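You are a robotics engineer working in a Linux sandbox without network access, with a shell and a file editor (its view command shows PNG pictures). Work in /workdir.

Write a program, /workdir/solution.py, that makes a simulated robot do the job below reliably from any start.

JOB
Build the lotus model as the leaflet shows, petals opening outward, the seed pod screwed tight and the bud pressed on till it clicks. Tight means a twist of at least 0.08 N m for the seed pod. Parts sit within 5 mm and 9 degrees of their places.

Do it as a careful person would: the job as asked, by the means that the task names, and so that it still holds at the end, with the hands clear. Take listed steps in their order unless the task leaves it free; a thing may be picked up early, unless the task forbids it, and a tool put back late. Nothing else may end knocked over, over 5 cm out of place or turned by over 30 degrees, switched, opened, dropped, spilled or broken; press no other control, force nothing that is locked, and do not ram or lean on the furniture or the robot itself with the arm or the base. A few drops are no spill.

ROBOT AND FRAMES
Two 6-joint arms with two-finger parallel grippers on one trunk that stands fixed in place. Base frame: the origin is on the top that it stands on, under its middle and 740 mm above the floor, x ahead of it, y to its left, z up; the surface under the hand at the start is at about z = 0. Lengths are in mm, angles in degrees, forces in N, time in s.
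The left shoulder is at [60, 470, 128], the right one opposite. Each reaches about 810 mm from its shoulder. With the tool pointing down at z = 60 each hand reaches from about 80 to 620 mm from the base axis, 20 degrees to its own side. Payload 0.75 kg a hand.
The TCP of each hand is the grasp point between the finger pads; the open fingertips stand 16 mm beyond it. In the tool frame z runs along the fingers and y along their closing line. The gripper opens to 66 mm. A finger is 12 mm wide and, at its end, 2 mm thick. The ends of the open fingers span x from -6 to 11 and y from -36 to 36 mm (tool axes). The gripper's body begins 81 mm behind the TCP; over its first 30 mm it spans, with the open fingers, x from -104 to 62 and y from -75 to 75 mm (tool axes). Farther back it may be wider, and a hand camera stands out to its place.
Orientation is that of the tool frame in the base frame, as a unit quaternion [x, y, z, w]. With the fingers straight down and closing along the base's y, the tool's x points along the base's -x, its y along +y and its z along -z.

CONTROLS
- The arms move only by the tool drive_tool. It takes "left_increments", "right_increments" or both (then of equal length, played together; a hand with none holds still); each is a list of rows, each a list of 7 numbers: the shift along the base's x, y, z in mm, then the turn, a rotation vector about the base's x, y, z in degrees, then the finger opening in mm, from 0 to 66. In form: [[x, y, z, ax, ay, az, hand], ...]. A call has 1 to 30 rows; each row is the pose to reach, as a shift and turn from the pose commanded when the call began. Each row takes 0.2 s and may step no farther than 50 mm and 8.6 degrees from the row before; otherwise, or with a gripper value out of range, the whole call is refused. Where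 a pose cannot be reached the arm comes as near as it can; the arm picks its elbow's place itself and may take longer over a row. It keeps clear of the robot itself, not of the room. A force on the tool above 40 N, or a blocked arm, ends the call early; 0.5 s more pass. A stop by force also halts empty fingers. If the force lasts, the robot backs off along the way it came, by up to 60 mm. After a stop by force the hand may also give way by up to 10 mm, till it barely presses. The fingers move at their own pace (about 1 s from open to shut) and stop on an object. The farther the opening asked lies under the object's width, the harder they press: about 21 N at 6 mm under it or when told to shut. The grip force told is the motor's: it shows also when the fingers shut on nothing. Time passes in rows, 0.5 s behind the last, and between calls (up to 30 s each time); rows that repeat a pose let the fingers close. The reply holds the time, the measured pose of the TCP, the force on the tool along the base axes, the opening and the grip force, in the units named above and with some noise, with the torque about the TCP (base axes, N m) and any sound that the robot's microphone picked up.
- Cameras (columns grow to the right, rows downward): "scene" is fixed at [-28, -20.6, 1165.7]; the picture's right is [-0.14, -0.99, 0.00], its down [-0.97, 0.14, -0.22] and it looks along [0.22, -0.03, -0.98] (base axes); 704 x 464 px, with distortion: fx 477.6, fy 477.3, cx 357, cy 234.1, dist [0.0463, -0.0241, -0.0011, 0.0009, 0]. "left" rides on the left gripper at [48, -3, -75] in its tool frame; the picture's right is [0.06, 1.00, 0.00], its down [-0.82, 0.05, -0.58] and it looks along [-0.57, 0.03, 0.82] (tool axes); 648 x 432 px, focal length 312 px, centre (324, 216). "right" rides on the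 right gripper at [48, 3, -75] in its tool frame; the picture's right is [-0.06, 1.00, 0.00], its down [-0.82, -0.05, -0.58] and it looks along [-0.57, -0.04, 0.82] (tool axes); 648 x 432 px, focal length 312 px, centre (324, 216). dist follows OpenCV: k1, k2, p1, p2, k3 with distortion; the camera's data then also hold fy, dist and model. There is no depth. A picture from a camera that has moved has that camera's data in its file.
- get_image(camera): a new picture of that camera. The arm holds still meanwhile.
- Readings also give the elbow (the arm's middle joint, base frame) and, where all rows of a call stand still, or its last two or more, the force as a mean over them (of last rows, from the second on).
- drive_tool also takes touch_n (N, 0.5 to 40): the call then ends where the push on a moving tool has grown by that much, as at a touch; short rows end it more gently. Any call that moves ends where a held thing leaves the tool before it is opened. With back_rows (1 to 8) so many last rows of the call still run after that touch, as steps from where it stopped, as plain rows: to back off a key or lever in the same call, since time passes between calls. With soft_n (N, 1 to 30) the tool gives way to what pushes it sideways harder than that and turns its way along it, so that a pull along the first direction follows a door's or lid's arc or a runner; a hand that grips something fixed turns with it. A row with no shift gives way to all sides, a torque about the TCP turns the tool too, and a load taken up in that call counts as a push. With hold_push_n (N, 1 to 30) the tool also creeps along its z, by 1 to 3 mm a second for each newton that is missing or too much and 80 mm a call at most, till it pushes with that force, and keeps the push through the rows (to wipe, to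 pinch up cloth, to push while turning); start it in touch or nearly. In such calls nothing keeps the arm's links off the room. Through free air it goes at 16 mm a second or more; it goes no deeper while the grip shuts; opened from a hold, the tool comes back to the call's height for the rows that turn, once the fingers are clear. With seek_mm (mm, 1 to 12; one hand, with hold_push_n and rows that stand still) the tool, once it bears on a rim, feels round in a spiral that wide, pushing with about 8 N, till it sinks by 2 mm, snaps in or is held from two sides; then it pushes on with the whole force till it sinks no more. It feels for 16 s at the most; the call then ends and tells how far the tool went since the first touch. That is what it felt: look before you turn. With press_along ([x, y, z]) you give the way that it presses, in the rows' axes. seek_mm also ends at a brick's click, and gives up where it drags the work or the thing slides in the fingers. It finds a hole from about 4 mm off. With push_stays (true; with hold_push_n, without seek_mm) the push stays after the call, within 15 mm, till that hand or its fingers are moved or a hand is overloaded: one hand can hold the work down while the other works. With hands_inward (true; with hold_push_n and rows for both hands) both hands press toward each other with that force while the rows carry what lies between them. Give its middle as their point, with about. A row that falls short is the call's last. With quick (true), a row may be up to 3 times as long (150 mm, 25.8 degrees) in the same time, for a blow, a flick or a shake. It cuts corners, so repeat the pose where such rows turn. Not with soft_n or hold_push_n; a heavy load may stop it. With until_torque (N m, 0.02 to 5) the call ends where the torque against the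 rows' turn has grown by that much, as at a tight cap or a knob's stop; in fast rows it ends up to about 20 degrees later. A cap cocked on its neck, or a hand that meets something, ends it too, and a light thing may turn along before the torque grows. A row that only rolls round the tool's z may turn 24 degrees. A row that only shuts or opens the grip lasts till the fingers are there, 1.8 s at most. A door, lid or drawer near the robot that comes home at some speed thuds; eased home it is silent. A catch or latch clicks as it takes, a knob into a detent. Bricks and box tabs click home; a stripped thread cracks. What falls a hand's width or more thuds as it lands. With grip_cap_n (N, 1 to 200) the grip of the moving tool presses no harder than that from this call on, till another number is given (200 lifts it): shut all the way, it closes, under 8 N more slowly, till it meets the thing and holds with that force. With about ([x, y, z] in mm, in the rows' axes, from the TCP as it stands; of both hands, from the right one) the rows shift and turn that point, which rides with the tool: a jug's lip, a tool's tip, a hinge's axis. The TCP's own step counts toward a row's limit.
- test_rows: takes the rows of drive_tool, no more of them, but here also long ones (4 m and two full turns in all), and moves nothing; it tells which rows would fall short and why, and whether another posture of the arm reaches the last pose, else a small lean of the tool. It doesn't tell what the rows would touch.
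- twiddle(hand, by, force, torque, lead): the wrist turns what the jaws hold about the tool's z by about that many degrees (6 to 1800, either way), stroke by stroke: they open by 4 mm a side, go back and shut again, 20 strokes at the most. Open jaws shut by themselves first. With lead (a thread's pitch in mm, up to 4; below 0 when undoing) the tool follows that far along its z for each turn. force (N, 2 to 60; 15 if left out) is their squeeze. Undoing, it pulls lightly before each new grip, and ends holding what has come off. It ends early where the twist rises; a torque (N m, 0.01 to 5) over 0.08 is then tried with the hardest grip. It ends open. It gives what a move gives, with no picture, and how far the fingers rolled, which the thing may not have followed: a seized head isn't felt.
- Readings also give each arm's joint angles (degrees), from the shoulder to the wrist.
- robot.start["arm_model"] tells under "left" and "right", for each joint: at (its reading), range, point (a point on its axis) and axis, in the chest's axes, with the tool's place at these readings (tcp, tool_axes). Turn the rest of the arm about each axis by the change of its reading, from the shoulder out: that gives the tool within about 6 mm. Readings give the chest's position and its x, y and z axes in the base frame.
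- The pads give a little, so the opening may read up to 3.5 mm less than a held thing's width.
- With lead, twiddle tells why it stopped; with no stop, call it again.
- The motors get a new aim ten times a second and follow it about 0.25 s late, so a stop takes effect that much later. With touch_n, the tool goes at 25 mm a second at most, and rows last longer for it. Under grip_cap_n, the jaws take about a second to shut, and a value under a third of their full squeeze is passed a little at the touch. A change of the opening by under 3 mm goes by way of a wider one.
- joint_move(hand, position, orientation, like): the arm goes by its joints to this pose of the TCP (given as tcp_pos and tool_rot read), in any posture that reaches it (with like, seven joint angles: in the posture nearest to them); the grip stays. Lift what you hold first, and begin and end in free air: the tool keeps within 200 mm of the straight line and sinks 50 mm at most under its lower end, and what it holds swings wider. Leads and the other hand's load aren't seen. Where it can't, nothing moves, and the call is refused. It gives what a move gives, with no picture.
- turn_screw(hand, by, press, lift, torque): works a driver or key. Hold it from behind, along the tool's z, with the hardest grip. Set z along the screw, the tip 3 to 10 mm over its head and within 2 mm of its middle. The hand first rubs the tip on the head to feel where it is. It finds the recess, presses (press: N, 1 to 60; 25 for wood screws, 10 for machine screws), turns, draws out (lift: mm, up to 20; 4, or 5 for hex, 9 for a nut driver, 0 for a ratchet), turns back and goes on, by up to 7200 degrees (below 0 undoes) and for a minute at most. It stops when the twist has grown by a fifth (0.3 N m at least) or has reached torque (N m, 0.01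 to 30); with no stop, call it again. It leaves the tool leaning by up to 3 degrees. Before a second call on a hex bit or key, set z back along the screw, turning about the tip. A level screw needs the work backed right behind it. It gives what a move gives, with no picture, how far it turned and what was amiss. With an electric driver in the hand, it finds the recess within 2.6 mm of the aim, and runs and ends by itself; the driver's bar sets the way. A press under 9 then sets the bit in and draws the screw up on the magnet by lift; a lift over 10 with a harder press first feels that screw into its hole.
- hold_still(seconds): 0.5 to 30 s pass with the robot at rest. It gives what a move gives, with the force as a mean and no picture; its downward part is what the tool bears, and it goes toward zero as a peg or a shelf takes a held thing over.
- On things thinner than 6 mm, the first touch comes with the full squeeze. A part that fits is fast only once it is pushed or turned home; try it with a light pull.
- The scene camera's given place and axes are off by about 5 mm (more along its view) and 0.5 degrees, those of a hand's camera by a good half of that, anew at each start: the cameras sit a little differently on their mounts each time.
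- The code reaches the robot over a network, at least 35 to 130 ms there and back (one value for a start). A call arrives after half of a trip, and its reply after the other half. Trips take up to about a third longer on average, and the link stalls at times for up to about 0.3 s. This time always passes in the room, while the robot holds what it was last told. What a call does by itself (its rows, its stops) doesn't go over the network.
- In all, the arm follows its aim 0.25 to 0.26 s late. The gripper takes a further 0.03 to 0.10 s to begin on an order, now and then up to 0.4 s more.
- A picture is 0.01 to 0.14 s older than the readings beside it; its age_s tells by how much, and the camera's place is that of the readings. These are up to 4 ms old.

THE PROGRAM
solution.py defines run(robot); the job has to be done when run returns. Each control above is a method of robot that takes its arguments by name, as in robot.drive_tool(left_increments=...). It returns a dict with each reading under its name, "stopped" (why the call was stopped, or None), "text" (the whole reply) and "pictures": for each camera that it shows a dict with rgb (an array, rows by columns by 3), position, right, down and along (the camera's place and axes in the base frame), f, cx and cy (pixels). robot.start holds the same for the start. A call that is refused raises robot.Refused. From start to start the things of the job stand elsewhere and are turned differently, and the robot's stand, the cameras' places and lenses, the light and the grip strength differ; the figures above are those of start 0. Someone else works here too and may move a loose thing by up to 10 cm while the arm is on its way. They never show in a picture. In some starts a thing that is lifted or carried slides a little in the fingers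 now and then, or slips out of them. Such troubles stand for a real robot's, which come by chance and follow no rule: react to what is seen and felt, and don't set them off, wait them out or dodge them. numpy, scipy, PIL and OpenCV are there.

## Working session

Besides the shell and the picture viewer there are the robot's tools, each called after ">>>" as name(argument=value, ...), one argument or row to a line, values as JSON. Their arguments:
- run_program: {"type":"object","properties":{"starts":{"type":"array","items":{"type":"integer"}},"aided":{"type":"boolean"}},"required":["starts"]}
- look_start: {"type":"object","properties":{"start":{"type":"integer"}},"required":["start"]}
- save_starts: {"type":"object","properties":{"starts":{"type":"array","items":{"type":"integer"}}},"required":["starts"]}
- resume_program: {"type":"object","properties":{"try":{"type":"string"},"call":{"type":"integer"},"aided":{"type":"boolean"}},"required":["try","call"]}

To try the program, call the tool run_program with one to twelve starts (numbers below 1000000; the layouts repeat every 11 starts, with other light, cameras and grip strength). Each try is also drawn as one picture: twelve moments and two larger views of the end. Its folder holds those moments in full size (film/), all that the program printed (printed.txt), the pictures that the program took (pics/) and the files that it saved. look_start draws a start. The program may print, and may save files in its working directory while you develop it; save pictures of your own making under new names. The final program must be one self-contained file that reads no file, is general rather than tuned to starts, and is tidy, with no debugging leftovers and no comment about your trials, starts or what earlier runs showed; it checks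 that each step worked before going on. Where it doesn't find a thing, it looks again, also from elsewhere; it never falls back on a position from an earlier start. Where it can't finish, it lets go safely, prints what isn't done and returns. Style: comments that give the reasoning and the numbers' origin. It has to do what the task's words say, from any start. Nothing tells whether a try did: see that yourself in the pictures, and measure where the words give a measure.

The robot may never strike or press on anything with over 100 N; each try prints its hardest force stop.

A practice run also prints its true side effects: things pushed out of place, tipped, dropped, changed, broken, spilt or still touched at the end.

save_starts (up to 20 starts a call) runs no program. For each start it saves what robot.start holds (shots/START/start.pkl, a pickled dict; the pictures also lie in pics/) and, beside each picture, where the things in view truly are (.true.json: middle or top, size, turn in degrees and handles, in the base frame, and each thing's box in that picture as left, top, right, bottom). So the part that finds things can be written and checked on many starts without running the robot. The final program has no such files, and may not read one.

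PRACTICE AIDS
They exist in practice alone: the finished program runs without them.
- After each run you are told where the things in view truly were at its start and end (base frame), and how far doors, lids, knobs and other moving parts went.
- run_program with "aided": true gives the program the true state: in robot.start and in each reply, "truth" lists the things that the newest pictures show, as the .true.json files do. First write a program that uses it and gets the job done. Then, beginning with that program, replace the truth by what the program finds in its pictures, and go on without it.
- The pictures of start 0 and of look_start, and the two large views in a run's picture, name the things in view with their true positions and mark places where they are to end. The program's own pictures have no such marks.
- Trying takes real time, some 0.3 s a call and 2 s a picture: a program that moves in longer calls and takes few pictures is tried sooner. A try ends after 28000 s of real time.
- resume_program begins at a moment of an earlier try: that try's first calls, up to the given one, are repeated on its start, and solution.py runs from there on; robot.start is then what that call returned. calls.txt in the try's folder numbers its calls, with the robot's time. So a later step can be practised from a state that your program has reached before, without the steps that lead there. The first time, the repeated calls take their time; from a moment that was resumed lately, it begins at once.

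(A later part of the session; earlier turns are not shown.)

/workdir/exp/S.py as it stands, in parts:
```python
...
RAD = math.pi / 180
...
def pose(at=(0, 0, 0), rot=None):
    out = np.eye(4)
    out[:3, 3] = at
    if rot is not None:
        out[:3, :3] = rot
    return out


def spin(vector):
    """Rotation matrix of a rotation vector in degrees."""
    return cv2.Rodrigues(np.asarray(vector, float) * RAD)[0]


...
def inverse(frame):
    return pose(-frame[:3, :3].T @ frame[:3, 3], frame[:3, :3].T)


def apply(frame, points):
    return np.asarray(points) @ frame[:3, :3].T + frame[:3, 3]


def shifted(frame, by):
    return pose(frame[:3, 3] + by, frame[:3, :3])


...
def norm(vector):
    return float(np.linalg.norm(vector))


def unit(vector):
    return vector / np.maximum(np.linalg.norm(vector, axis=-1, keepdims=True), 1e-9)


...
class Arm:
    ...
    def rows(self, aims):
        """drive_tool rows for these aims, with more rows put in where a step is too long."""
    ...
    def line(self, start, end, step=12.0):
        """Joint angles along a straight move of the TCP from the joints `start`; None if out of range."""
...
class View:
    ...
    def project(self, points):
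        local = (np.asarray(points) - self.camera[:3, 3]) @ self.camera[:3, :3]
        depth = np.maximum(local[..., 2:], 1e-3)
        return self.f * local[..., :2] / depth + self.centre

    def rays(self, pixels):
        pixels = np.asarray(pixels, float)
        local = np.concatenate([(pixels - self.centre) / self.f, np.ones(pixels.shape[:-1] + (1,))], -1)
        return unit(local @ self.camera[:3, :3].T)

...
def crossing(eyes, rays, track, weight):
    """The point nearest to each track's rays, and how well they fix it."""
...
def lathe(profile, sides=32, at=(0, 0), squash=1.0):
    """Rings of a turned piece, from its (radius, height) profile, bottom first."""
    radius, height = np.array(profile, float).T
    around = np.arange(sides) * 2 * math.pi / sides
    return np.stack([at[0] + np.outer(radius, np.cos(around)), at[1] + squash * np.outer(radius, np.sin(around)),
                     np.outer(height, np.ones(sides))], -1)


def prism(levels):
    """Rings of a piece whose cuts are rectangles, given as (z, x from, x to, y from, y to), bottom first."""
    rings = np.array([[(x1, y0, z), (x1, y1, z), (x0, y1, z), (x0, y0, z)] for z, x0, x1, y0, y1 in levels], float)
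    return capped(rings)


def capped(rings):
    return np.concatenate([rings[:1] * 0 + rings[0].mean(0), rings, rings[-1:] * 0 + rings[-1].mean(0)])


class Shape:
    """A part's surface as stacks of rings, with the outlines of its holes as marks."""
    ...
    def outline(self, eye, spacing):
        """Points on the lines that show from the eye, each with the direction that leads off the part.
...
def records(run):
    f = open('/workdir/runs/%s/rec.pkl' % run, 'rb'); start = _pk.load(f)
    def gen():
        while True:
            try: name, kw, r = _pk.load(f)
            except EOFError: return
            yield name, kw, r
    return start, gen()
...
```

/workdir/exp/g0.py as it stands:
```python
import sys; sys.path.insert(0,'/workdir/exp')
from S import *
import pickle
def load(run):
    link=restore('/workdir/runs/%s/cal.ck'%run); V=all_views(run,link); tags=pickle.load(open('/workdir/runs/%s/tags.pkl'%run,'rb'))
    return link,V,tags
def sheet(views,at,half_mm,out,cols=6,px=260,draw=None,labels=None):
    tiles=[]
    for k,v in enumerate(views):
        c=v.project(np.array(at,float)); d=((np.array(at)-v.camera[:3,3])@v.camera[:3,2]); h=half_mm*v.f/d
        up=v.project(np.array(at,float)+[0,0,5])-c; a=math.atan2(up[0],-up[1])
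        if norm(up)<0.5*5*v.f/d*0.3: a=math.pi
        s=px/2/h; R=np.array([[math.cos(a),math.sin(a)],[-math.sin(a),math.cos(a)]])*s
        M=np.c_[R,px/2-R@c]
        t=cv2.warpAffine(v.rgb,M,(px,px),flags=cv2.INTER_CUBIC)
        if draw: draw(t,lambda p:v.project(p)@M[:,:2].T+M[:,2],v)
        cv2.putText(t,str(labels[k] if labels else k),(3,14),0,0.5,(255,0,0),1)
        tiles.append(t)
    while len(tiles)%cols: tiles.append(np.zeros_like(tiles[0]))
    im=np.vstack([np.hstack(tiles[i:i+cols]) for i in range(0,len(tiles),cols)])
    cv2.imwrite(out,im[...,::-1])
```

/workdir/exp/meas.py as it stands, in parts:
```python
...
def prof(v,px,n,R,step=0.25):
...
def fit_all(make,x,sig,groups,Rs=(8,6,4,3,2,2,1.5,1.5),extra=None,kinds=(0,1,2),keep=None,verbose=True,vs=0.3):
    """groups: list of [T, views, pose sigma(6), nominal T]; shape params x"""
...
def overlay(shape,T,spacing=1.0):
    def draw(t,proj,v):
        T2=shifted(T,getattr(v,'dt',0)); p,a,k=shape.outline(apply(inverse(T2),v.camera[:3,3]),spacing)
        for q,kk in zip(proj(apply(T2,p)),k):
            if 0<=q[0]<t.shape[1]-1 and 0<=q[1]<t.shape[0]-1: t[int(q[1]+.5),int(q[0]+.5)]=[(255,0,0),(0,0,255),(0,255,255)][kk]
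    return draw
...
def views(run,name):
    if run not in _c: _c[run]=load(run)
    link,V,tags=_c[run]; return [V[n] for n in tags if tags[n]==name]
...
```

```bash
cd /workdir/exp && export OMP_NUM_THREADS=1 OPENBLAS_NUM_THREADS=1 && cat > m4.py <<'E'
from meas import *
import json,pickle
U=np.array([0,.1,.2,.3,.4,.5,.6,.7,.8,.88,.95,1.])
def petal(x):
    L,a,b,t,ln,x0,z0,th0,th1,th2,k0,k1=x[:12]; w=np.r_[x[12:],0.3]
    uu=np.linspace(0,1,101); th=(th0+th1*(uu-.5)+th2*(uu-.5)**2)*RAD
    cx=x0+np.r_[0,np.cumsum(np.sin(th[:-1]))]*ln/100; cz=L+z0+np.r_[0,np.cumsum(np.cos(th[:-1]))]*ln/100
    rings=[]; v=np.linspace(-1,1,7)
    for u,ww in zip(U,w):
        c=np.array([np.interp(u,uu,cx),0,np.interp(u,uu,cz)]); h=np.interp(u,uu,th); n=np.array([-math.cos(h),0,math.sin(h)])
        y=v*ww; mid=c+np.outer(y,Y)+np.outer((k0+k1*(u-.5))/100*y**2,n)
        rings.append(np.vstack([mid-n*t/2,(mid+n*t/2)[::-1]]))
    return Shape([prism([(0,-a/2,a/2,-b/2,b/2),(L,-a/2,a/2,-b/2,b/2)]),capped(np.array(rings))])
def truthpose(run,at,name,sh):
    st,_=records(run); t=min([t for t in st['truth'] if name in t['name']],key=lambda t:norm(np.array(t['centre'][:2])-at)); return t
def tri(vs,test):
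    P=[]
    for v in vs:
        m=test(v.rgb.astype(float)).astype(np.uint8); n,l,st,c=cv2.connectedComponentsWithStats(m); sc=st[1:,4]/(1+(np.linalg.norm(c[1:]-[324,100],axis=1)/80)**4); k=1+sc.argmax(); P.append((v.camera[:3,3],v.rays(c[k])))
    return crossing(np.array([p[0] for p in P]),np.array([p[1] for p in P]),np.zeros(len(P),int),np.ones(len(P)))[0][0]
def search(vs,sh,at,tilt,z):
    best=[]
    for yaw in range(0,360,6):
        R=spin(Z*yaw)@spin(Y*tilt); pts=sh.corners.reshape(-1,3)@R.T; c=(pts.min(0)+pts.max(0))/2
        T=pose([at[0]-c[0],at[1]-c[1],z-pts[:,2].min()],R); sc=0
        for v in vs[:3]:
            i=v.rgb.astype(float); pk=(i[...,0]-i[...,1])/(i.sum(2)+30); p=apply(T,sh.middles); q=v.project(p).round().astype(int).clip(0,[647,431]); sc+=(pk[q[:,1],q[:,0]]*(sh.middles[:,2]-25)).mean()
        best.append((sc,T))
    return max(best,key=lambda b:b[0])[1]
out=[]
def show(g,sh,h,k): sheet(g[1][k],apply(g[0],sh.centre),h,'../v/t.png',cols=4,px=390,draw=overlay(sh,g[0],0.7)); out.append(cv2.imread('../v/t.png')[:390])
if __name__=='__main__':
  res={}
  for name,x,tilt,items in (('large',[14,4,8.5,3,76,0,0,55,-30,0,1.0,0, 4.5,8.5,13,17.5,21.5,24,24.5,22.5,17.5,11.5,5.5],42,[('008_start0',(494,257)),('008_start2',(124,161)),('008_start6',(187,118))]),
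                          ('small',[14,4,8.5,3,67,0,0,25,-20,0,1.0,0, 4.5,7,10,12.5,15,16.3,16.3,15,12,8,4],67,[('008_start0',(356,-573)),('008_start2',(206,-460)),('008_start6',(199,-77))])):
    g=[]
    for run,at in items:
        vs=views(run,name); T=search(vs,petal(np.array(x,float)),at,tilt,0); g.append([T,vs,[9,9,2,9,9,9]])
    fit_all(petal,x,1e-3,g,Rs=(20,16,14,12,12,10,10,8,8,6),kinds=(0,),vs=0.02)
    x=fit_all(petal,x,[2,1,1,1,5,1,1,9,15,15,.5,.5]+[2]*11,g,Rs=(8,8,8,8,6,6,5,5,4,4,3,3),vs=0.02)
    x=fit_all(petal,x,[2,1,1,1,5,1,1,9,15,15,.5,.5]+[2]*11,g,Rs=(3,3,2,2,2,1.5,1.5,1.5),vs=0.2)
    sh=petal(x); p=sh.corners.reshape(-1,3); print(name,p.min(0),p.max(0),[(np.degrees(np.arccos(q[0][2,2])).round(1),apply(q[0],p)[:,2].min().round(1),apply(q[0],sh.centre)) for q in g])
    show(g[0],sh,50,np.s_[1::4] if name=='large' else np.s_[1::3]); show(g[2],sh,50,np.s_[2::2]); res[name]=(x,[q[0] for q in g])
  cv2.imwrite('../v/b.png',np.vstack(out)); pickle.dump(res,open('petal.pkl','wb'))
E
python3 m4.py
```

```text
n 3816 med px 1.66 x [14.0, 4.0, 8.5, 3.0, 76.0, -0.0, 0.0, 55.0, -30.0, -0.0, 1.0, -0.0, 4.5, 8.5, 13.0, 17.5, 21.5, 24.0, 24.5, 22.5, 17.5, 11.5, 5.5]
  at [477.33 296.6    2.15] z [ 0.24 -0.6   0.76] yaw -66.6 view sd [0. 0. 0.]
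  at [ 86.53 168.43   3.43] z [ 0.64 -0.12  0.76] yaw -7.8 view sd [0. 0. 0.]
  at [198.27 160.28   3.31] z [-0.12 -0.65  0.75] yaw -100.0 view sd [0. 0. 0.]
n 5923 med px 0.42 x [15.55, 0.12, 8.84, 0.04, 78.2, 0.3, -0.37, 52.84, -31.97, -3.18, 1.33, 0.14, 4.7, 10.3, 15.43, 20.03, 23.45, 25.26, 24.98, 22.36, 17.51, 12.06, 6.16]
  at [477.2  297.92   1.67] z [ 0.24 -0.64  0.73] yaw -65.7 view sd [0.01 0.   0.  ]
  at [ 83.99 168.58   2.89] z [ 0.68 -0.11  0.72] yaw -9.0 view sd [0.   0.01 0.  ]
  at [198.76 161.79   2.73] z [-0.12 -0.68  0.72] yaw -99.7 view sd [0.   0.   0.01]
n 5588 med px 0.25 x [15.68, 0.04, 8.79, 0.03, 78.19, 0.44, -0.38, 53.21, -33.81, -11.72, 1.42, 0.21, 4.79, 10.36, 15.49, 20.09, 23.5, 25.26, 24.93, 22.37, 17.61, 12.19, 6.21]
  at [477.01 298.11   1.69] z [ 0.25 -0.64  0.73] yaw -66.6 view sd [0.19 0.11 0.1 ]
  at [ 83.62 168.59   2.63] z [ 0.68 -0.11  0.72] yaw -9.0 view sd [0.09 0.11 0.13]
  at [198.7  161.83   2.61] z [-0.12 -0.68  0.72] yaw -99.7 view sd [0.06 0.13 0.1 ]
large [ -0.02 -25.26   0.  ] [61.52 25.26 62.31] [(np.float64(43.4), np.float64(1.6), array([493.62, 257.64,   3.21])), (np.float64(43.8), np.float64(2.5), array([126.83, 161.7 ,   3.81])), (np.float64(43.8), np.float64(2.5), array([191.35, 118.69,   3.79]))]
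n 2961 med px 0.79 x [14.0, 4.0, 8.5, 3.0, 67.0, -0.0, -0.0, 25.0, -20.0, 0.0, 1.0, -0.0, 4.5, 7.0, 10.0, 12.5, 15.0, 16.3, 16.3, 15.0, 12.0, 8.0, 4.0]
  at [ 389.63 -600.68    3.55] z [-0.72  0.6   0.36] yaw 155.1 view sd [0. 0. 0.]
  at [ 209.72 -498.57    3.03] z [0.04 0.92 0.4 ] yaw 72.6 view sd [0. 0. 0.]
  at [239.13 -97.22   4.3 ] z [-0.78  0.52  0.36] yaw 160.0 view sd [0. 0. 0.]
n 4642 med px 0.26 x [15.97, 0.09, 8.9, 0.03, 65.06, 0.82, -0.37, 24.09, -28.7, -6.0, 1.38, 0.0, 5.41, 8.45, 11.36, 13.92, 15.77, 16.64, 16.24, 14.52, 11.36, 7.88, 4.06]
  at [ 389.36 -600.02    3.24] z [-0.74  0.57  0.36] yaw 141.7 view sd [0.01 0.01 0.  ]
  at [ 209.91 -497.78    4.  ] z [0.07 0.93 0.36] yaw 85.4 view sd [0. 0. 0.]
  at [239.   -96.73   3.41] z [-0.79  0.48  0.37] yaw 148.5 view sd [0.01 0.01 0.  ]
n 4815 med px 0.12 x [16.3, 0.01, 8.89, -0.0, 65.34, 0.74, -0.76, 25.21, -30.12, -9.93, 1.45, 0.13, 5.29, 8.37, 11.3, 13.89, 15.78, 16.65, 16.28, 14.56, 11.43, 7.93, 4.11]
  at [ 389.45 -600.13    3.13] z [-0.74  0.56  0.37] yaw 141.9 view sd [0.13 0.14 0.05]
  at [ 209.96 -497.81    4.04] z [0.07 0.93 0.37] yaw 85.1 view sd [0.08 0.06 0.07]
  at [239.05 -96.72   3.23] z [-0.79  0.48  0.38] yaw 148.1 view sd [0.2  0.2  0.08]
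small [ -0.   -16.65   0.  ] [27.56 16.65 74.29] [(np.float64(68.2), np.float64(2.2), array([ 358.01, -576.04,    4.16])), (np.float64(68.0), np.float64(3.3), array([ 212.89, -458.31,    5.17])), (np.float64(67.7), np.float64(2.8), array([205.27, -76.07,   4.59]))]
```

View /workdir/v/b.png

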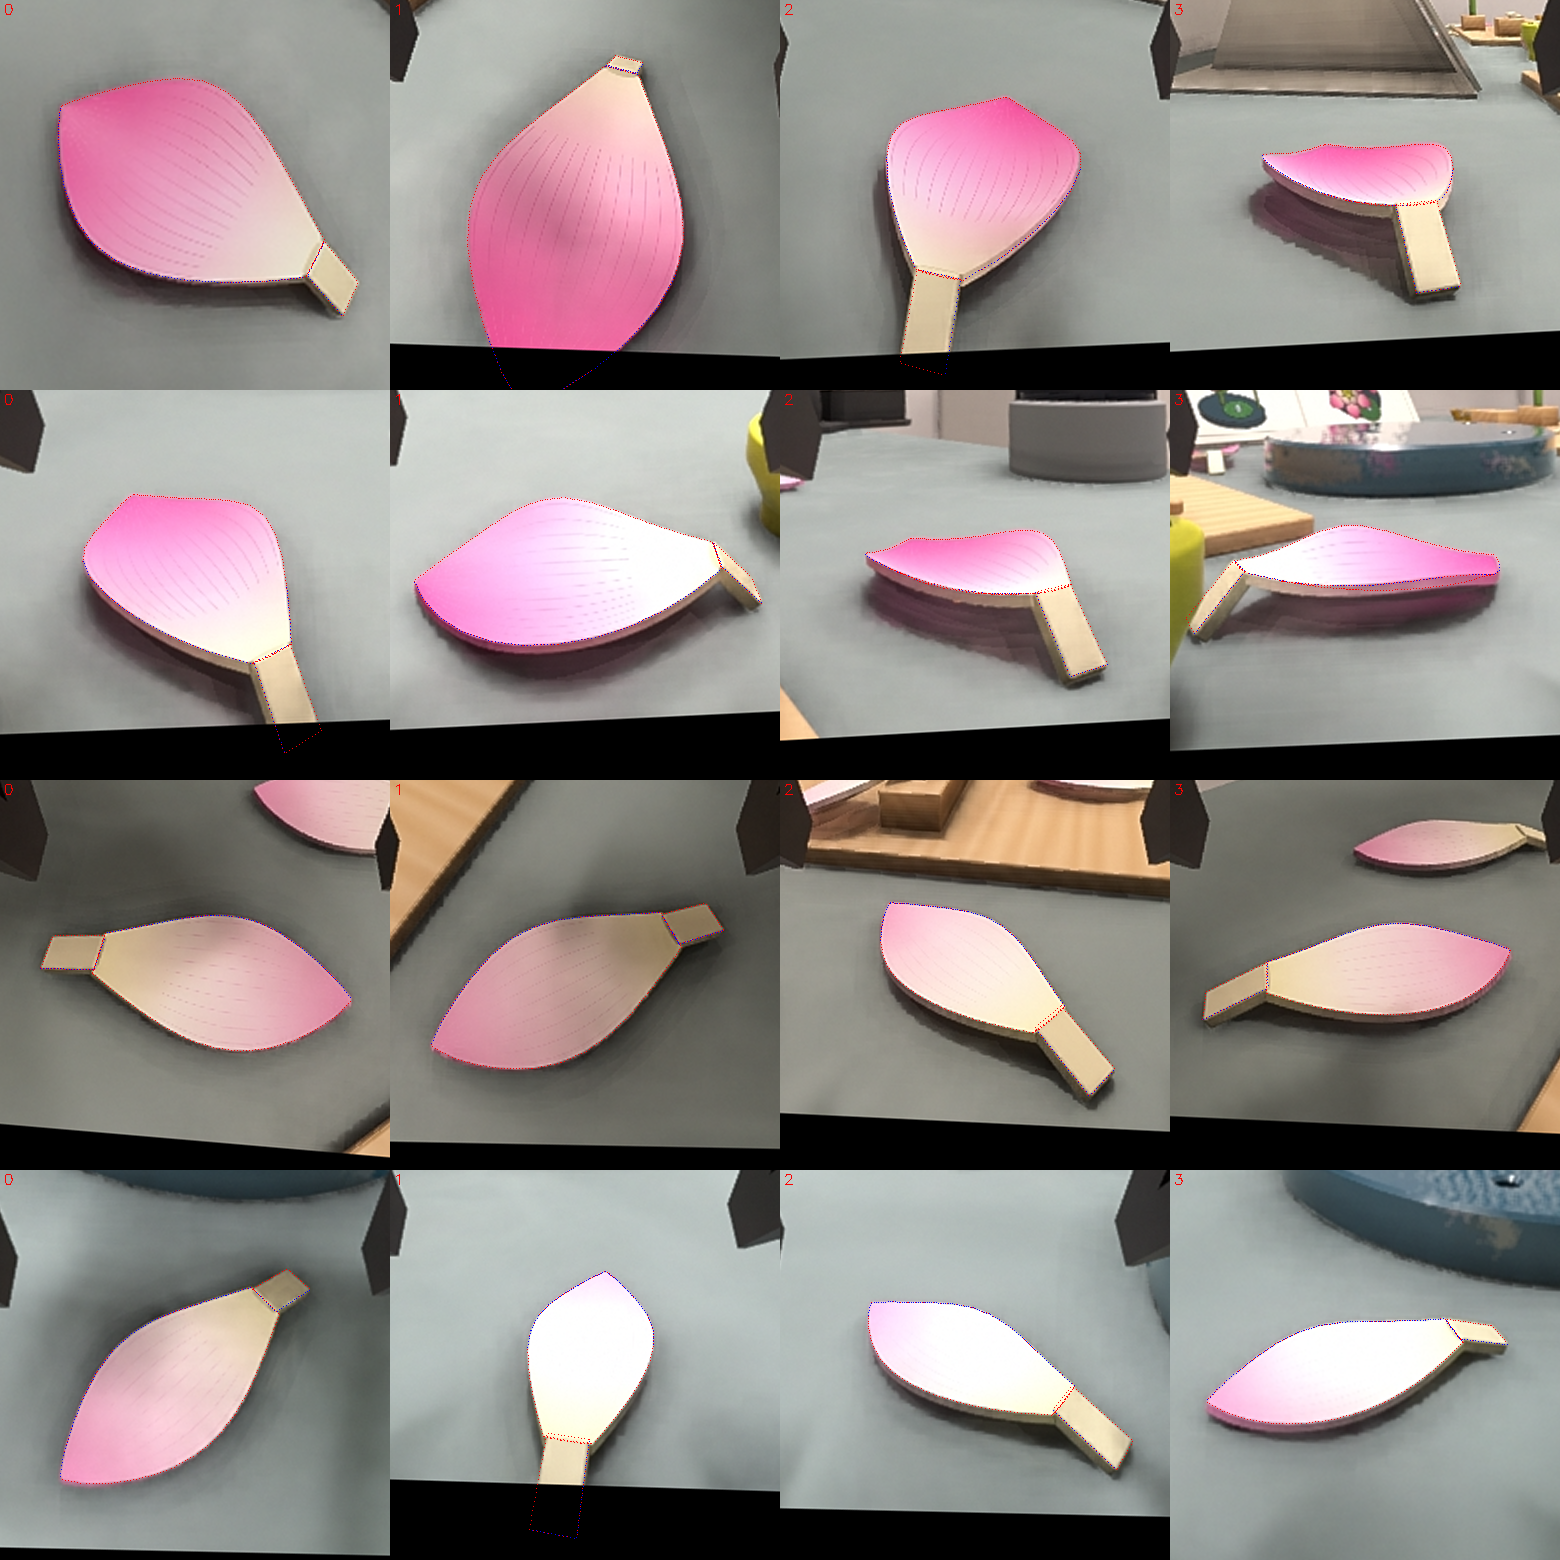

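```bash
cd /workdir/exp && export OMP_NUM_THREADS=1 OPENBLAS_NUM_THREADS=1 && cat > m5.py <<'E'
from m4 import *
res=pickle.load(open('petal.pkl','rb'))
def petal2(x,a,t):
    L,_,b,_,ln,x0,z0,th0,th1,th2,k0,k1=x[:12]; w=np.r_[x[12:],0.3]
    uu=np.linspace(0,1,101); th=(th0+th1*(uu-.5)+th2*(uu-.5)**2)*RAD
    cx=x0+np.r_[0,np.cumsum(np.sin(th[:-1]))]*ln/100; cz=L+z0+np.r_[0,np.cumsum(np.cos(th[:-1]))]*ln/100
    rings=[]; v=np.linspace(-1,1,7)
    for u,ww in zip(U,w):
        c=np.array([np.interp(u,uu,cx),0,np.interp(u,uu,cz)]); h=np.interp(u,uu,th); n=np.array([-math.cos(h),0,math.sin(h)])
        y=v*ww; mid=c+np.outer(y,Y)+np.outer((k0+k1*(u-.5))/100*y**2,n)
        rings.append(np.vstack([mid,(mid-n*t)[::-1]])[::-1])
    return Shape([prism([(0,0,a,-b/2,b/2),(L,0,a,-b/2,b/2)]),capped(np.array(rings))]),np.array(rings)
for name,runs in (('large',['008_start0','008_start2','008_start6']),('small',['008_start0','008_start2','008_start6'])):
    x,Ts=res[name]
    for t in np.arange(1.5,5.1,0.25):
        sh,_=petal2(x,t,t); A=[];B=[]
        for run,T in zip(runs,Ts):
            for v in views(run,name):
                p,a,k=sh.outline(apply(inverse(T),v.camera[:3,3]),0.7); 
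                sh0,_=petal2(x,0.01,0.01); p0=sh0.outline(apply(inverse(T),v.camera[:3,3]),0.3)[0]
                P=apply(T,p); px=v.project(P); far=cKDTree(v.project(apply(T,p0))).query(px)[0]>0.9*t
                n=unit(v.project(P+0.1*a@T[:3,:3].T)-px); ok=far&(k==0)&(px>4).all(1)&(px<[644,428]).all(1)
                if ok.sum()<2: continue
                s,m=prof(v,px[ok],n[ok],0.5); m=m[:,len(s)//2]; tab=p[ok,2]<13
                A+=list(m[tab]); B+=list(m[~tab])
        print(name,t,len(A),np.mean(A).round(1),len(B),np.mean(B).round(1))
    sh,r=petal2(x,4,3); p=sh.corners.reshape(-1,3); print(p.min(0),p.max(0),[apply(T,p)[:,2].min().round(1) for T in Ts])
E
python3 m5.py | paste - - 
cat > m6.py <<'E'
from m4 import *
H=np.array([8,10,14,19,25,31,37,43,49,54.])
def bud(x):
    rc,hc,top=x[:3]; return Shape([lathe([(0,0),(rc,0),(rc,hc)]+[(r,h-8+hc) for r,h in zip(x[3:],H)]+[(0,top)],40)])
pk=lambda i:((i[...,0]>1.25*i[...,2])|(i[...,1]>1.4*i[...,2])|(i[...,0]>1.3*i[...,1]))
x=[9.5,8,60,9,12,15,16,16,15,13,10,7,3.5]
v2=views('008_start2','bud'); 
sheet(v2[::2],(252,-246,35),45,'../v/a.png',cols=8,px=195)
v0=views('008_start0','bud')
tipc=tri(v0[:7],lambda i:(i[...,0]>2.0*i[...,1])&(i[...,0]>60)); col=tri(v0[:7],lambda i:(i[...,1]>1.2*i[...,0])&(i[...,1]>1.5*i[...,2])); print(tipc,col)
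ax=unit(tipc-col); T=pose(col-ax*4,Rotation.align_vectors([ax],[Z])[0].as_matrix())
g=[[T,v0,[9]*6]]
fit_all(bud,x,1e-3,g,Rs=(14,12,10,8,8),vs=0.02,kinds=(0,))
x=fit_all(bud,x,3,g,Rs=(8,8,8,6,6,5,5,4,3,3,2,2,1.5,1.5),vs=0.2)
show(g[0],bud(x),38,np.s_[2::4])
def base(x):
    a,b,h,c,hx,hy,hr,ha,x1,y1,r1,x2,y2,r2=x
    ring=lambda cx,cy,r,n,a0=0:[(cx+r*math.cos(t*RAD),cy+r*math.sin(t*RAD),h) for t in a0+np.arange(n)*360/n]
    rings=np.concatenate([lathe([(r,z)],64,squash=(b-a+r)/max(r,1e-6) if r else 1) for r,z in ((0,0),(a,0),(a,h-c),(a-c,h),(0,h))])
    return Shape([rings],[ring(hx,hy,hr,6,ha),ring(x1,y1,r1,16),ring(x2,y2,r2,16)])
vb=views('008_start2','base'); T=up((308,-27,0),-90)
v=vb[2]; 
# dark holes in ortho view
gx,gy=np.meshgrid(np.arange(-110,110,.5),np.arange(90,-90,-.5)); ims=[]
for v in (vb[1],vb[4],vb[6]):
    q=v.project(apply(T,np.stack([gx,gy,gx*0+26],-1))).astype(np.float32); ims.append(cv2.remap(v.rgb,q[...,0],q[...,1],cv2.INTER_CUBIC)[...,::-1])
out.append(cv2.copyMakeBorder(np.hstack(ims),0,0,0,240,0))
cv2.imwrite('../v/b.png',np.vstack(out+[cv2.imread('../v/a.png')]))
E
python3 m6.py
```

```text
large 1.5 296 2.3 2068 7.3	large 1.75 298 2.2 2053 7.2
large 2.0 302 2.3 2017 8.0	large 2.25 305 2.7 2001 9.1
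large 2.5 306 3.4 1992 8.3	large 2.75 324 4.6 1934 6.1
large 3.0 313 7.0 1928 3.9	large 3.25 321 8.2 1914 2.8
large 3.5 331 7.5 1884 2.3	large 3.75 344 5.7 1860 2.1
large 4.0 343 4.1 1838 2.0	large 4.25 362 3.2 1808 2.1
large 4.5 367 2.7 1774 2.0	large 4.75 371 2.5 1728 2.0
large 5.0 388 2.4 1700 1.9	[  0.   -25.26   0.  ] [64.01 25.26 62.3 ] [np.float64(-1.1), np.float64(-0.5), np.float64(-0.5)]
small 1.5 230 2.6 1302 3.8	small 1.75 223 2.4 1311 4.6
small 2.0 231 2.5 1308 6.8	small 2.25 229 2.9 1295 9.1
small 2.5 229 3.8 1265 9.6	small 2.75 230 5.5 1239 7.4
small 3.0 227 7.0 1191 4.8	small 3.25 231 8.0 1138 3.5
small 3.5 232 7.2 1135 3.0	small 3.75 230 5.2 1131 2.9
small 4.0 229 3.6 1139 3.0	small 4.25 229 3.3 1126 3.2
small 4.5 240 3.8 1133 3.3	small 4.75 240 3.9 1130 3.3
small 5.0 243 3.7 1123 3.1	[  0.   -16.65   0.  ] [30.53 16.65 74.29] [np.float64(-0.8), np.float64(0.3), np.float64(-0.5)]
[ 358.47 -140.05   13.37] [ 349.7  -185.5    21.31]
n 1635 med px 1.8 x [9.5, 8.0, 60.0, 9.0, 12.0, 15.0, 16.0, 16.0, 15.0, 13.0, 10.0, 7.0, 3.5]
  at [ 349.19 -188.67   19.03] z [ 0.17  0.98 -0.13] yaw -11.8 view sd [0. 0. 0.]
n 1737 med px 0.13 x [8.45, 9.08, 60.44, 8.54, 10.44, 14.02, 15.51, 16.62, 16.49, 14.55, 12.53, 8.66, 5.14]
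  at [ 348.26 -190.01   20.01] z [ 0.19  0.96 -0.19] yaw -13.8 view sd [0.13 0.1  0.07]
```

View /workdir/v/b.png

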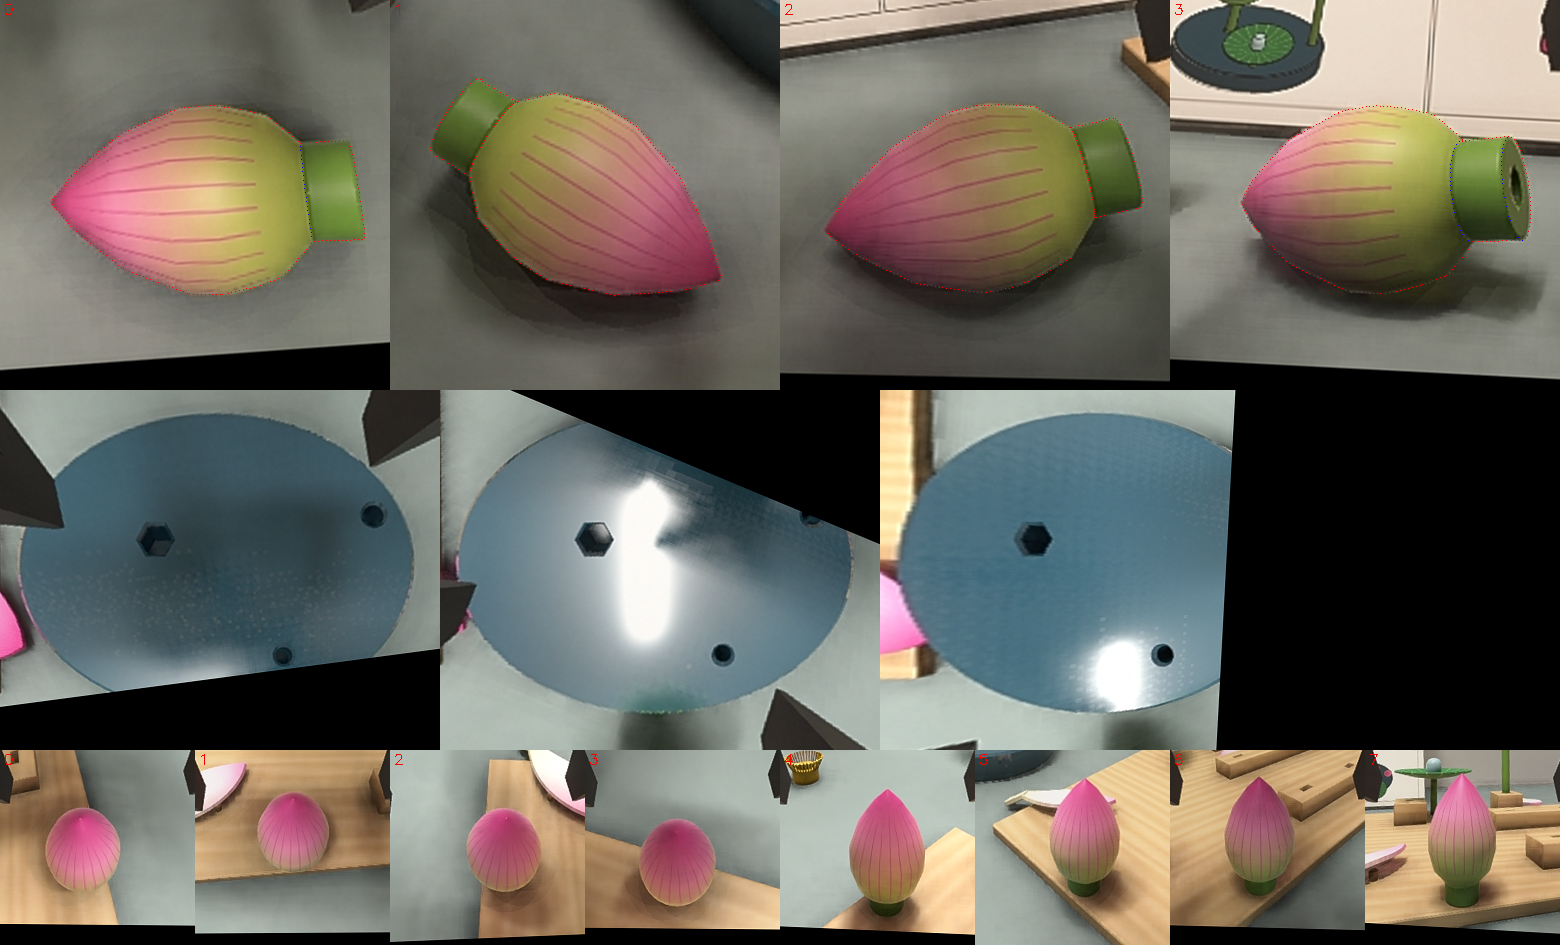

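```bash
cd /workdir/exp && export OMP_NUM_THREADS=1 OPENBLAS_NUM_THREADS=1 && python3 - <<'E'
import json,glob,collections
S=collections.defaultdict(set)
for s in range(11):
    for f in glob.glob('/workdir/shots/%d/**/*.true.json'%s,recursive=True):
        d=json.load(open(f))
        for t in (d if isinstance(d,list) else d.get('things',[])): S[t['name']].add(tuple(t['size']))
print(dict(S))
E
cat > m7.py <<'E'
from m4 import *
def base(x):
    a,b,h,c,hx,hy,hr,ha,x1,y1,r1,x2,y2,r2=x
    ring=lambda cx,cy,r,n,a0=0:[(cx+r*math.cos(t*RAD),cy+r*math.sin(t*RAD),h) for t in a0+np.arange(n)*360/n]
    rings=np.concatenate([lathe([(r,z)],64,squash=b/a) for r,z in ((0,0),(a,0),(a,h-c),(a-c,h),(0,h))])
    return Shape([rings],[ring(hx,hy,hr,6,ha),ring(x1,y1,r1,16),ring(x2,y2,r2,16)])
x=[100,76,26,2,-30,13,9.5,0,34,-44,5.5,79,26,6.3]
g=[[up((308.5,-29,0),-90),views('008_start2','base'),[5,5,.5,.3,.3,5]],[up((331,-39,0),-90),views('008_start6','base'),[5,5,.5,.3,.3,5]]]
fit_all(base,x,1e-3,g,Rs=(12,10,8,8,6,6,4,4),vs=0.02)
x=fit_all(base,x,[2,2,.1,1]+[2]*3+[5]+[2]*6,g,Rs=(4,4,4,3,3,2,2,2,1.5,1.5),vs=0.2)
sh=base(x); rows=[]
for c in ((x[4],x[5]),(x[8],x[9]),(x[11],x[12])):
    sheet([g[0][1][i] for i in (0,1,3,4,6)]+g[1][1][:3],apply(g[0][0],(*c,26)),14,'../v/t.png',cols=8,px=195,draw=overlay(sh,g[0][0],1.5)); rows.append(cv2.imread('../v/t.png')[:,:975])
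cv2.imwrite('../v/a.png',np.vstack(rows))
# fingers in the own camera
link,V,tags=load('008_start6')
vs=[V[n] for n in tags if tags[n]=='hand']; print([ (round(v.openings[0],1)) for v in vs])
l=[v for v in V.values() if v.arm.name=='left']; r=[v for v in V.values() if v.arm.name=='right']
im=np.hstack([np.percentile([v.rgb for v in q[::3]],70,axis=0) for q in (l,r)]); im=(255*(im/255)**0.5).astype(np.uint8)
for k,v in enumerate((l[0],r[0])):
    for p in [(x,y,z) for x in (-6,0,6) for y in (-33,33) for z in (0,16)]:
        q=v.project(apply(v.tool,p)); cv2.circle(im,(int(q[0]+.5)+648*k,int(q[1]+.5)),1,(255,0,0),-1)
cv2.imwrite('../v/b.png',im[...,::-1])
E
python3 m7.py
```

```text
{'blue pond base': {(200.0, 152.0, 26.0)}, 'flower stem': {(65.0, 65.0, 116.0)}, 'large petal': {(65.0, 50.0, 61.0)}, 'small petal': {(31.0, 33.0, 74.0)}, 'yellow stamen ring': {(36.0, 36.0, 24.0)}, 'bud stalk': {(10.0, 10.0, 143.0)}, 'round lotus leaf': {(89.0, 89.0, 66.0)}}
n 3800 med px 0.37 x [100.0, 76.0, 26.0, 2.0, -30.0, 13.0, 9.5, -0.0, 34.0, -44.0, 5.5, 79.0, 26.0, 6.3]
  at [311.57 -24.31   0.31] z [-0.01 -0.    1.  ] yaw -89.9 view sd [0. 0. 0.]
  at [333.65 -38.58  -1.06] z [-0.  0.  1.] yaw -89.6 view sd [0. 0. 0.]
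n 3681 med px 0.16 x [100.04, 75.91, 26.03, 2.38, -29.92, 12.04, 9.76, 0.0, 33.7, -45.6, 5.29, 79.01, 24.03, 6.69]
  at [311.75 -24.36   0.8 ] z [-0.01  0.    1.  ] yaw -89.8 view sd [0.13 0.11 0.09]
  at [333.78 -38.34  -0.77] z [ 0. -0.  1.] yaw -89.6 view sd [0.04 0.04 0.07]
[65.9, 65.9, 65.9, 65.9, 65.9, 65.9, 65.9, 65.9, 65.9, 65.9, 10.5, 10.5, 10.5, 10.5, 10.5, 10.5, 10.5, 10.5, 10.5, 10.5]
```

View /workdir/v/a.png

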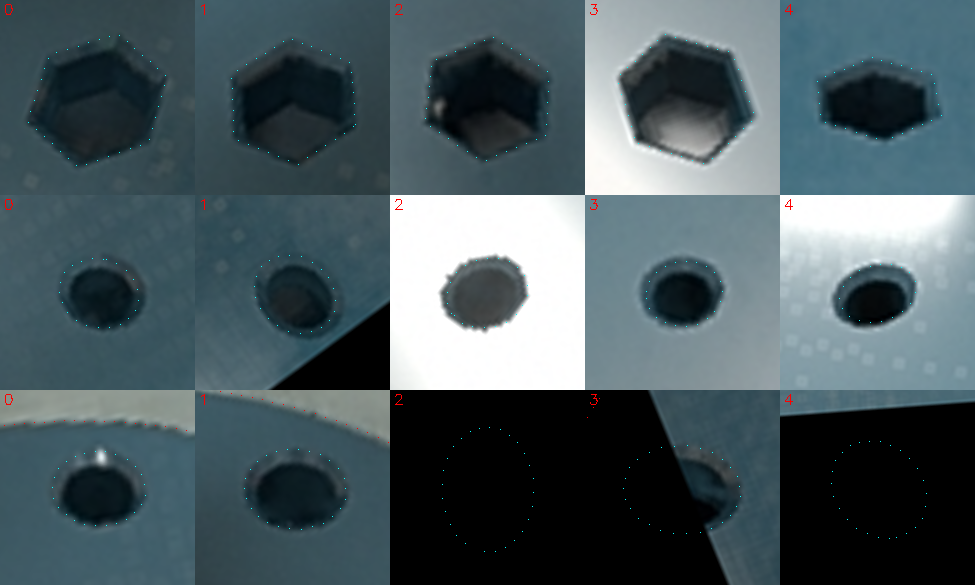

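View /workdir/v/b.png

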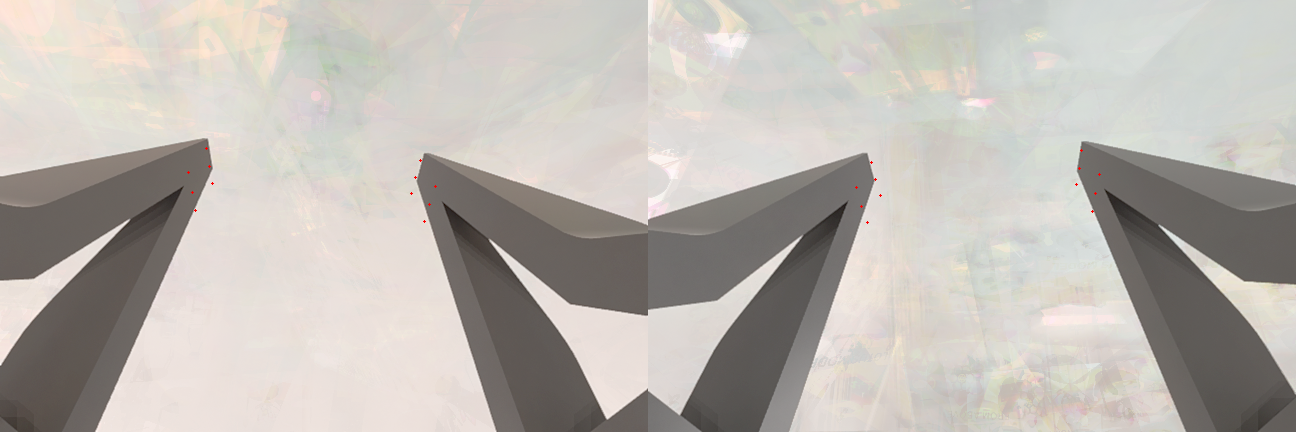

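```bash
cd /workdir/exp && export OMP_NUM_THREADS=1 OPENBLAS_NUM_THREADS=1 && cat > m8.py <<'E'
from m4 import *
link,V,tags=load('008_start6')
vs=[V[n] for n in tags if tags[n]=='hand']
# space carving in the left tool frame (dark = hand), with a common cross-arm shift
def carve(vs,G,d):
    keep=np.zeros(G.shape[:-1],int)
    for v in vs:
        if not hasattr(v,'dark'):
            i=v.rgb.astype(float); v.dark=(((i[...,0]-i[...,2])<0.085*i[...,0])|(i.max(2)<60)).astype(np.float32)
        q=v.project(apply(v.tools[0],G.reshape(-1,3))+d); q=q.round().astype(int).clip(0,[647,431]); keep+=(v.dark[q[:,1],q[:,0]]<.5).reshape(keep.shape)
    return keep
G=np.stack(np.meshgrid(np.arange(-15,20,1.),np.r_[np.arange(-46,-28,1.),np.arange(29,47,1.)],np.arange(-10,20,1.),indexing='ij'),-1)
best=max(((carve(vs[:10],G,np.array(d))==0).sum(),d) for d in itertools.product(np.arange(-4,4.1,1),repeat=3)); print(best); d=np.array(best[1])
xs,ys,zs=np.arange(-120,80,1.),np.arange(-90,90,1.),np.arange(-150,25,1.)
G=np.stack(np.meshgrid(xs,ys,zs,indexing='ij'),-1).astype(np.float32)
ims=[]
for sub in (vs[:10],vs[10:]):
    K=carve(sub,G,d)==0
    for z in (15,14,12,8,0,-10,-20,-30,-40,-50,-60,-70):
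        k=K[:,:,int(z+150)]; k=k&(ys>0)[None]&(abs(xs)<36)[:,None]
        if k.any(): print(z,xs[k.any(1)][[0,-1]],ys[k.any(0)][[0,-1]],end=' | ')
    print()
    a=np.hstack([np.minimum(K.sum(1).T[::1]*12,255),np.minimum(K.sum(0).T*12,255)]).astype(np.uint8); a=cv2.cvtColor(cv2.resize(a,None,fx=3,fy=3,interpolation=0),cv2.COLOR_GRAY2BGR)
    for x in range(-120,80,20): cv2.line(a,((x+120)*3,0),((x+120)*3,600),(0,0,200) if x else (0,255,0)); cv2.putText(a,str(x),((x+120)*3,12),0,.4,(0,255,255))
    for y in range(-80,90,20): cv2.line(a,((y+290)*3,0),((y+290)*3,600),(0,0,200) if y else (0,255,0))
    for z in range(-140,25,20): cv2.line(a,(0,(z+150)*3),(1200,(z+150)*3),(0,0,200) if z else (0,255,0)); cv2.putText(a,str(z),(0,(z+150)*3),0,.4,(0,255,255))
    ims.append(a)
cv2.imwrite('../v/a.png',np.vstack(ims))
E
python3 m8.py
```

```text
(np.int64(4206), (np.float64(0.0), np.float64(-4.0), np.float64(4.0)))
15 [-3.  9.] [34. 37.] | 14 [-3.  9.] [34. 37.] | 12 [-5.  6.] [34. 38.] | 8 [-8.  9.] [35. 43.] | 0 [-9. 14.] [34. 47.] | -10 [-12.  17.] [35. 50.] | -20 [-24.  20.] [13. 52.] | -30 [-27.  23.] [ 8. 56.] | -40 [-30.  25.] [ 1. 57.] | -50 [-33.  26.] [ 1. 67.] | -60 [-35.  25.] [ 1. 70.] | -70 [-35.  23.] [ 1. 71.] | 
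15 [-4.  8.] [ 7. 11.] | 14 [-4.  8.] [ 7. 11.] | 12 [-3.  9.] [ 7. 12.] | 8 [-8. 10.] [ 2. 17.] | 0 [-12.  12.] [ 1. 24.] | -10 [-12.  19.] [ 2. 25.] | -20 [-19.  20.] [ 1. 27.] | -30 [-22.  24.] [ 1. 27.] | -40 [-24.  25.] [ 1. 31.] | -50 [-28.  26.] [ 1. 63.] | -60 [-30.  26.] [ 1. 70.] | -70 [-35.  25.] [ 1. 70.] | 
```

View /workdir/v/a.png

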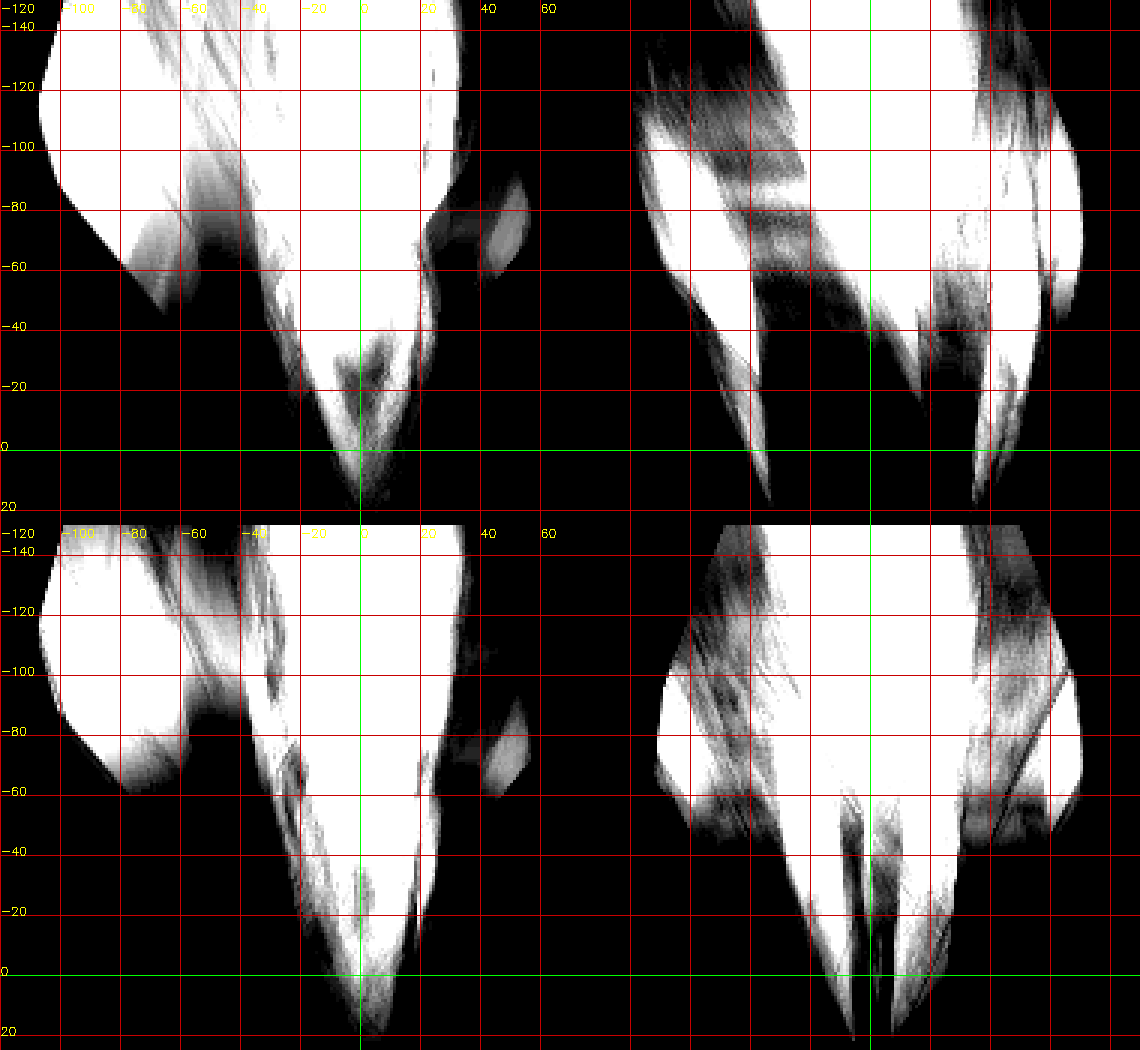

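```bash
cd /workdir/exp && export OMP_NUM_THREADS=1 OPENBLAS_NUM_THREADS=1 && cat > m9.py <<'E'
from m4 import *
import copy
link,V,tags=load('008_start6')
vs=[V[n] for n in tags if tags[n]=='hand']
def intool(v,tool):
    w=copy.copy(v); w.camera=inverse(tool)@v.camera; return w
def fingers(gap):
    def make(x):
        zt,xa,xb,sa,sb,yi,si,t0,t1,t2,t3,c1,c2,c3=x; P=[]
        R=[]
        for z,t,c in ((-52,t3,c3),(-30,t2,c2),(-8,t1,c1),(zt,t0,0.1)):
            d=zt-z; a,b=xa-sa/10*d,xb+sb/10*d; y=gap/2+yi+si/10*d
            R.append([(b,y,z),(b,y+t*0.6,z),(b-c,y+t,z),(a+c,y+t,z),(a,y+t*0.6,z),(a,y,z)])
        R=capped(np.array(R)); return Shape([R,(R*[1,-1,1])[:,::-1]])
    return make
x=[16,-2,7,3,3,0,0.8,2,10,16,18,2,3,3]
A=[intool(v,v.tools[0]) for v in vs[:10]]; B=[intool(v,v.tools[0]) for v in vs[10:]]
keep=lambda p,k:p[:,2]>-45
for sub,gap in ((A,65.9),(B,10.5)):
  # common shift in world: coarse search on tip contrast
  best=[]
  sh=fingers(gap)(x); pts=sh.middles[sh.middles[:,2]>-20]
  for d in itertools.product(np.arange(-6,6.1,1),repeat=3):
    s=0
    for v,w in zip(vs[:10] if sub is A else vs[10:],sub):
        if not hasattr(w,'o'):
            p,a,k=sh.outline(w.camera[:3,3],1.5); ok=(k==0)&(p[:,2]>-10); w.o=(p[ok],a[ok]); i=v.rgb.astype(float); w.br=i[...,0]-i[...,2]
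        p,a=w.o; f=lambda P:w.br[tuple(v.project(apply(v.tools[0],P)+d).round().astype(int).clip(0,[647,431]).T[::-1])]
        s+=(f(p+a)-f(p-a)).sum()
    best.append((s,d))
  print(max(best)); d=np.array(max(best)[1])
  for v,w in zip(vs[:10] if sub is A else vs[10:],sub): w.camera=inverse(shifted(v.tools[0],d))@v.camera
  g=[[np.eye(4),sub,[.01]*6]]
  y=fit_all(fingers(gap),x,[2,2,2,1,1,2,1,1,3,3,3,1,1,1],g,Rs=(3,3,3,3,2,2,2,1.5,1.5),kinds=(0,),keep=keep,vs=0.3)
  sheet(sub[0:8:2],(0,0,-20),65,'../v/t.png',cols=4,px=390,draw=overlay(fingers(gap)(y),np.eye(4))); out.append(cv2.imread('../v/t.png'))
  if sub is A: ya=y
l=[v for v in V.values() if v.arm.name=='left']; r=[v for v in V.values() if v.arm.name=='right']; ims=[]
for q in (l,r):
    w=intool(q[0],q[0].tool); w.rgb=(255*(np.percentile([v.rgb for v in q[::3]],70,axis=0)/255)**.5).astype(np.uint8)
    im=w.rgb.copy(); overlay(fingers(65.9)(ya),np.eye(4),0.5)(im,w.project,w); ims.append(im[110:390,:,::-1]); print(w.camera[:3,3])
out.append(cv2.copyMakeBorder(np.hstack(ims),0,0,0,264,0))
cv2.imwrite('../v/a.png',np.vstack(out))
E
python3 m9.py
```

```text
(np.float64(2688.0), (np.float64(0.0), np.float64(-1.0), np.float64(0.0)))
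n 850 med px 0.3 x [15.51, -2.17, 8.16, 3.64, 2.77, 0.01, 1.06, 1.57, 9.3, 16.82, 21.34, 1.27, 2.8, 2.8]
  at [ 0. -0. -0.] z [0. 0. 1.] yaw 0.0 view sd [0.09 0.14 0.08]
(np.float64(1931.0), (np.float64(0.0), np.float64(-6.0), np.float64(1.0)))
n 770 med px 0.29 x [16.73, -1.62, 8.18, 2.73, 2.73, -0.22, 0.92, 1.86, 10.7, 17.91, 20.69, 1.83, 3.24, 2.92]
  at [0. 0. 0.] z [ 0. -0.  1.] yaw 0.0 view sd [0.09 0.1  0.06]
[ 45.94   0.51 -73.85]
[ 46.52   1.52 -74.97]
```

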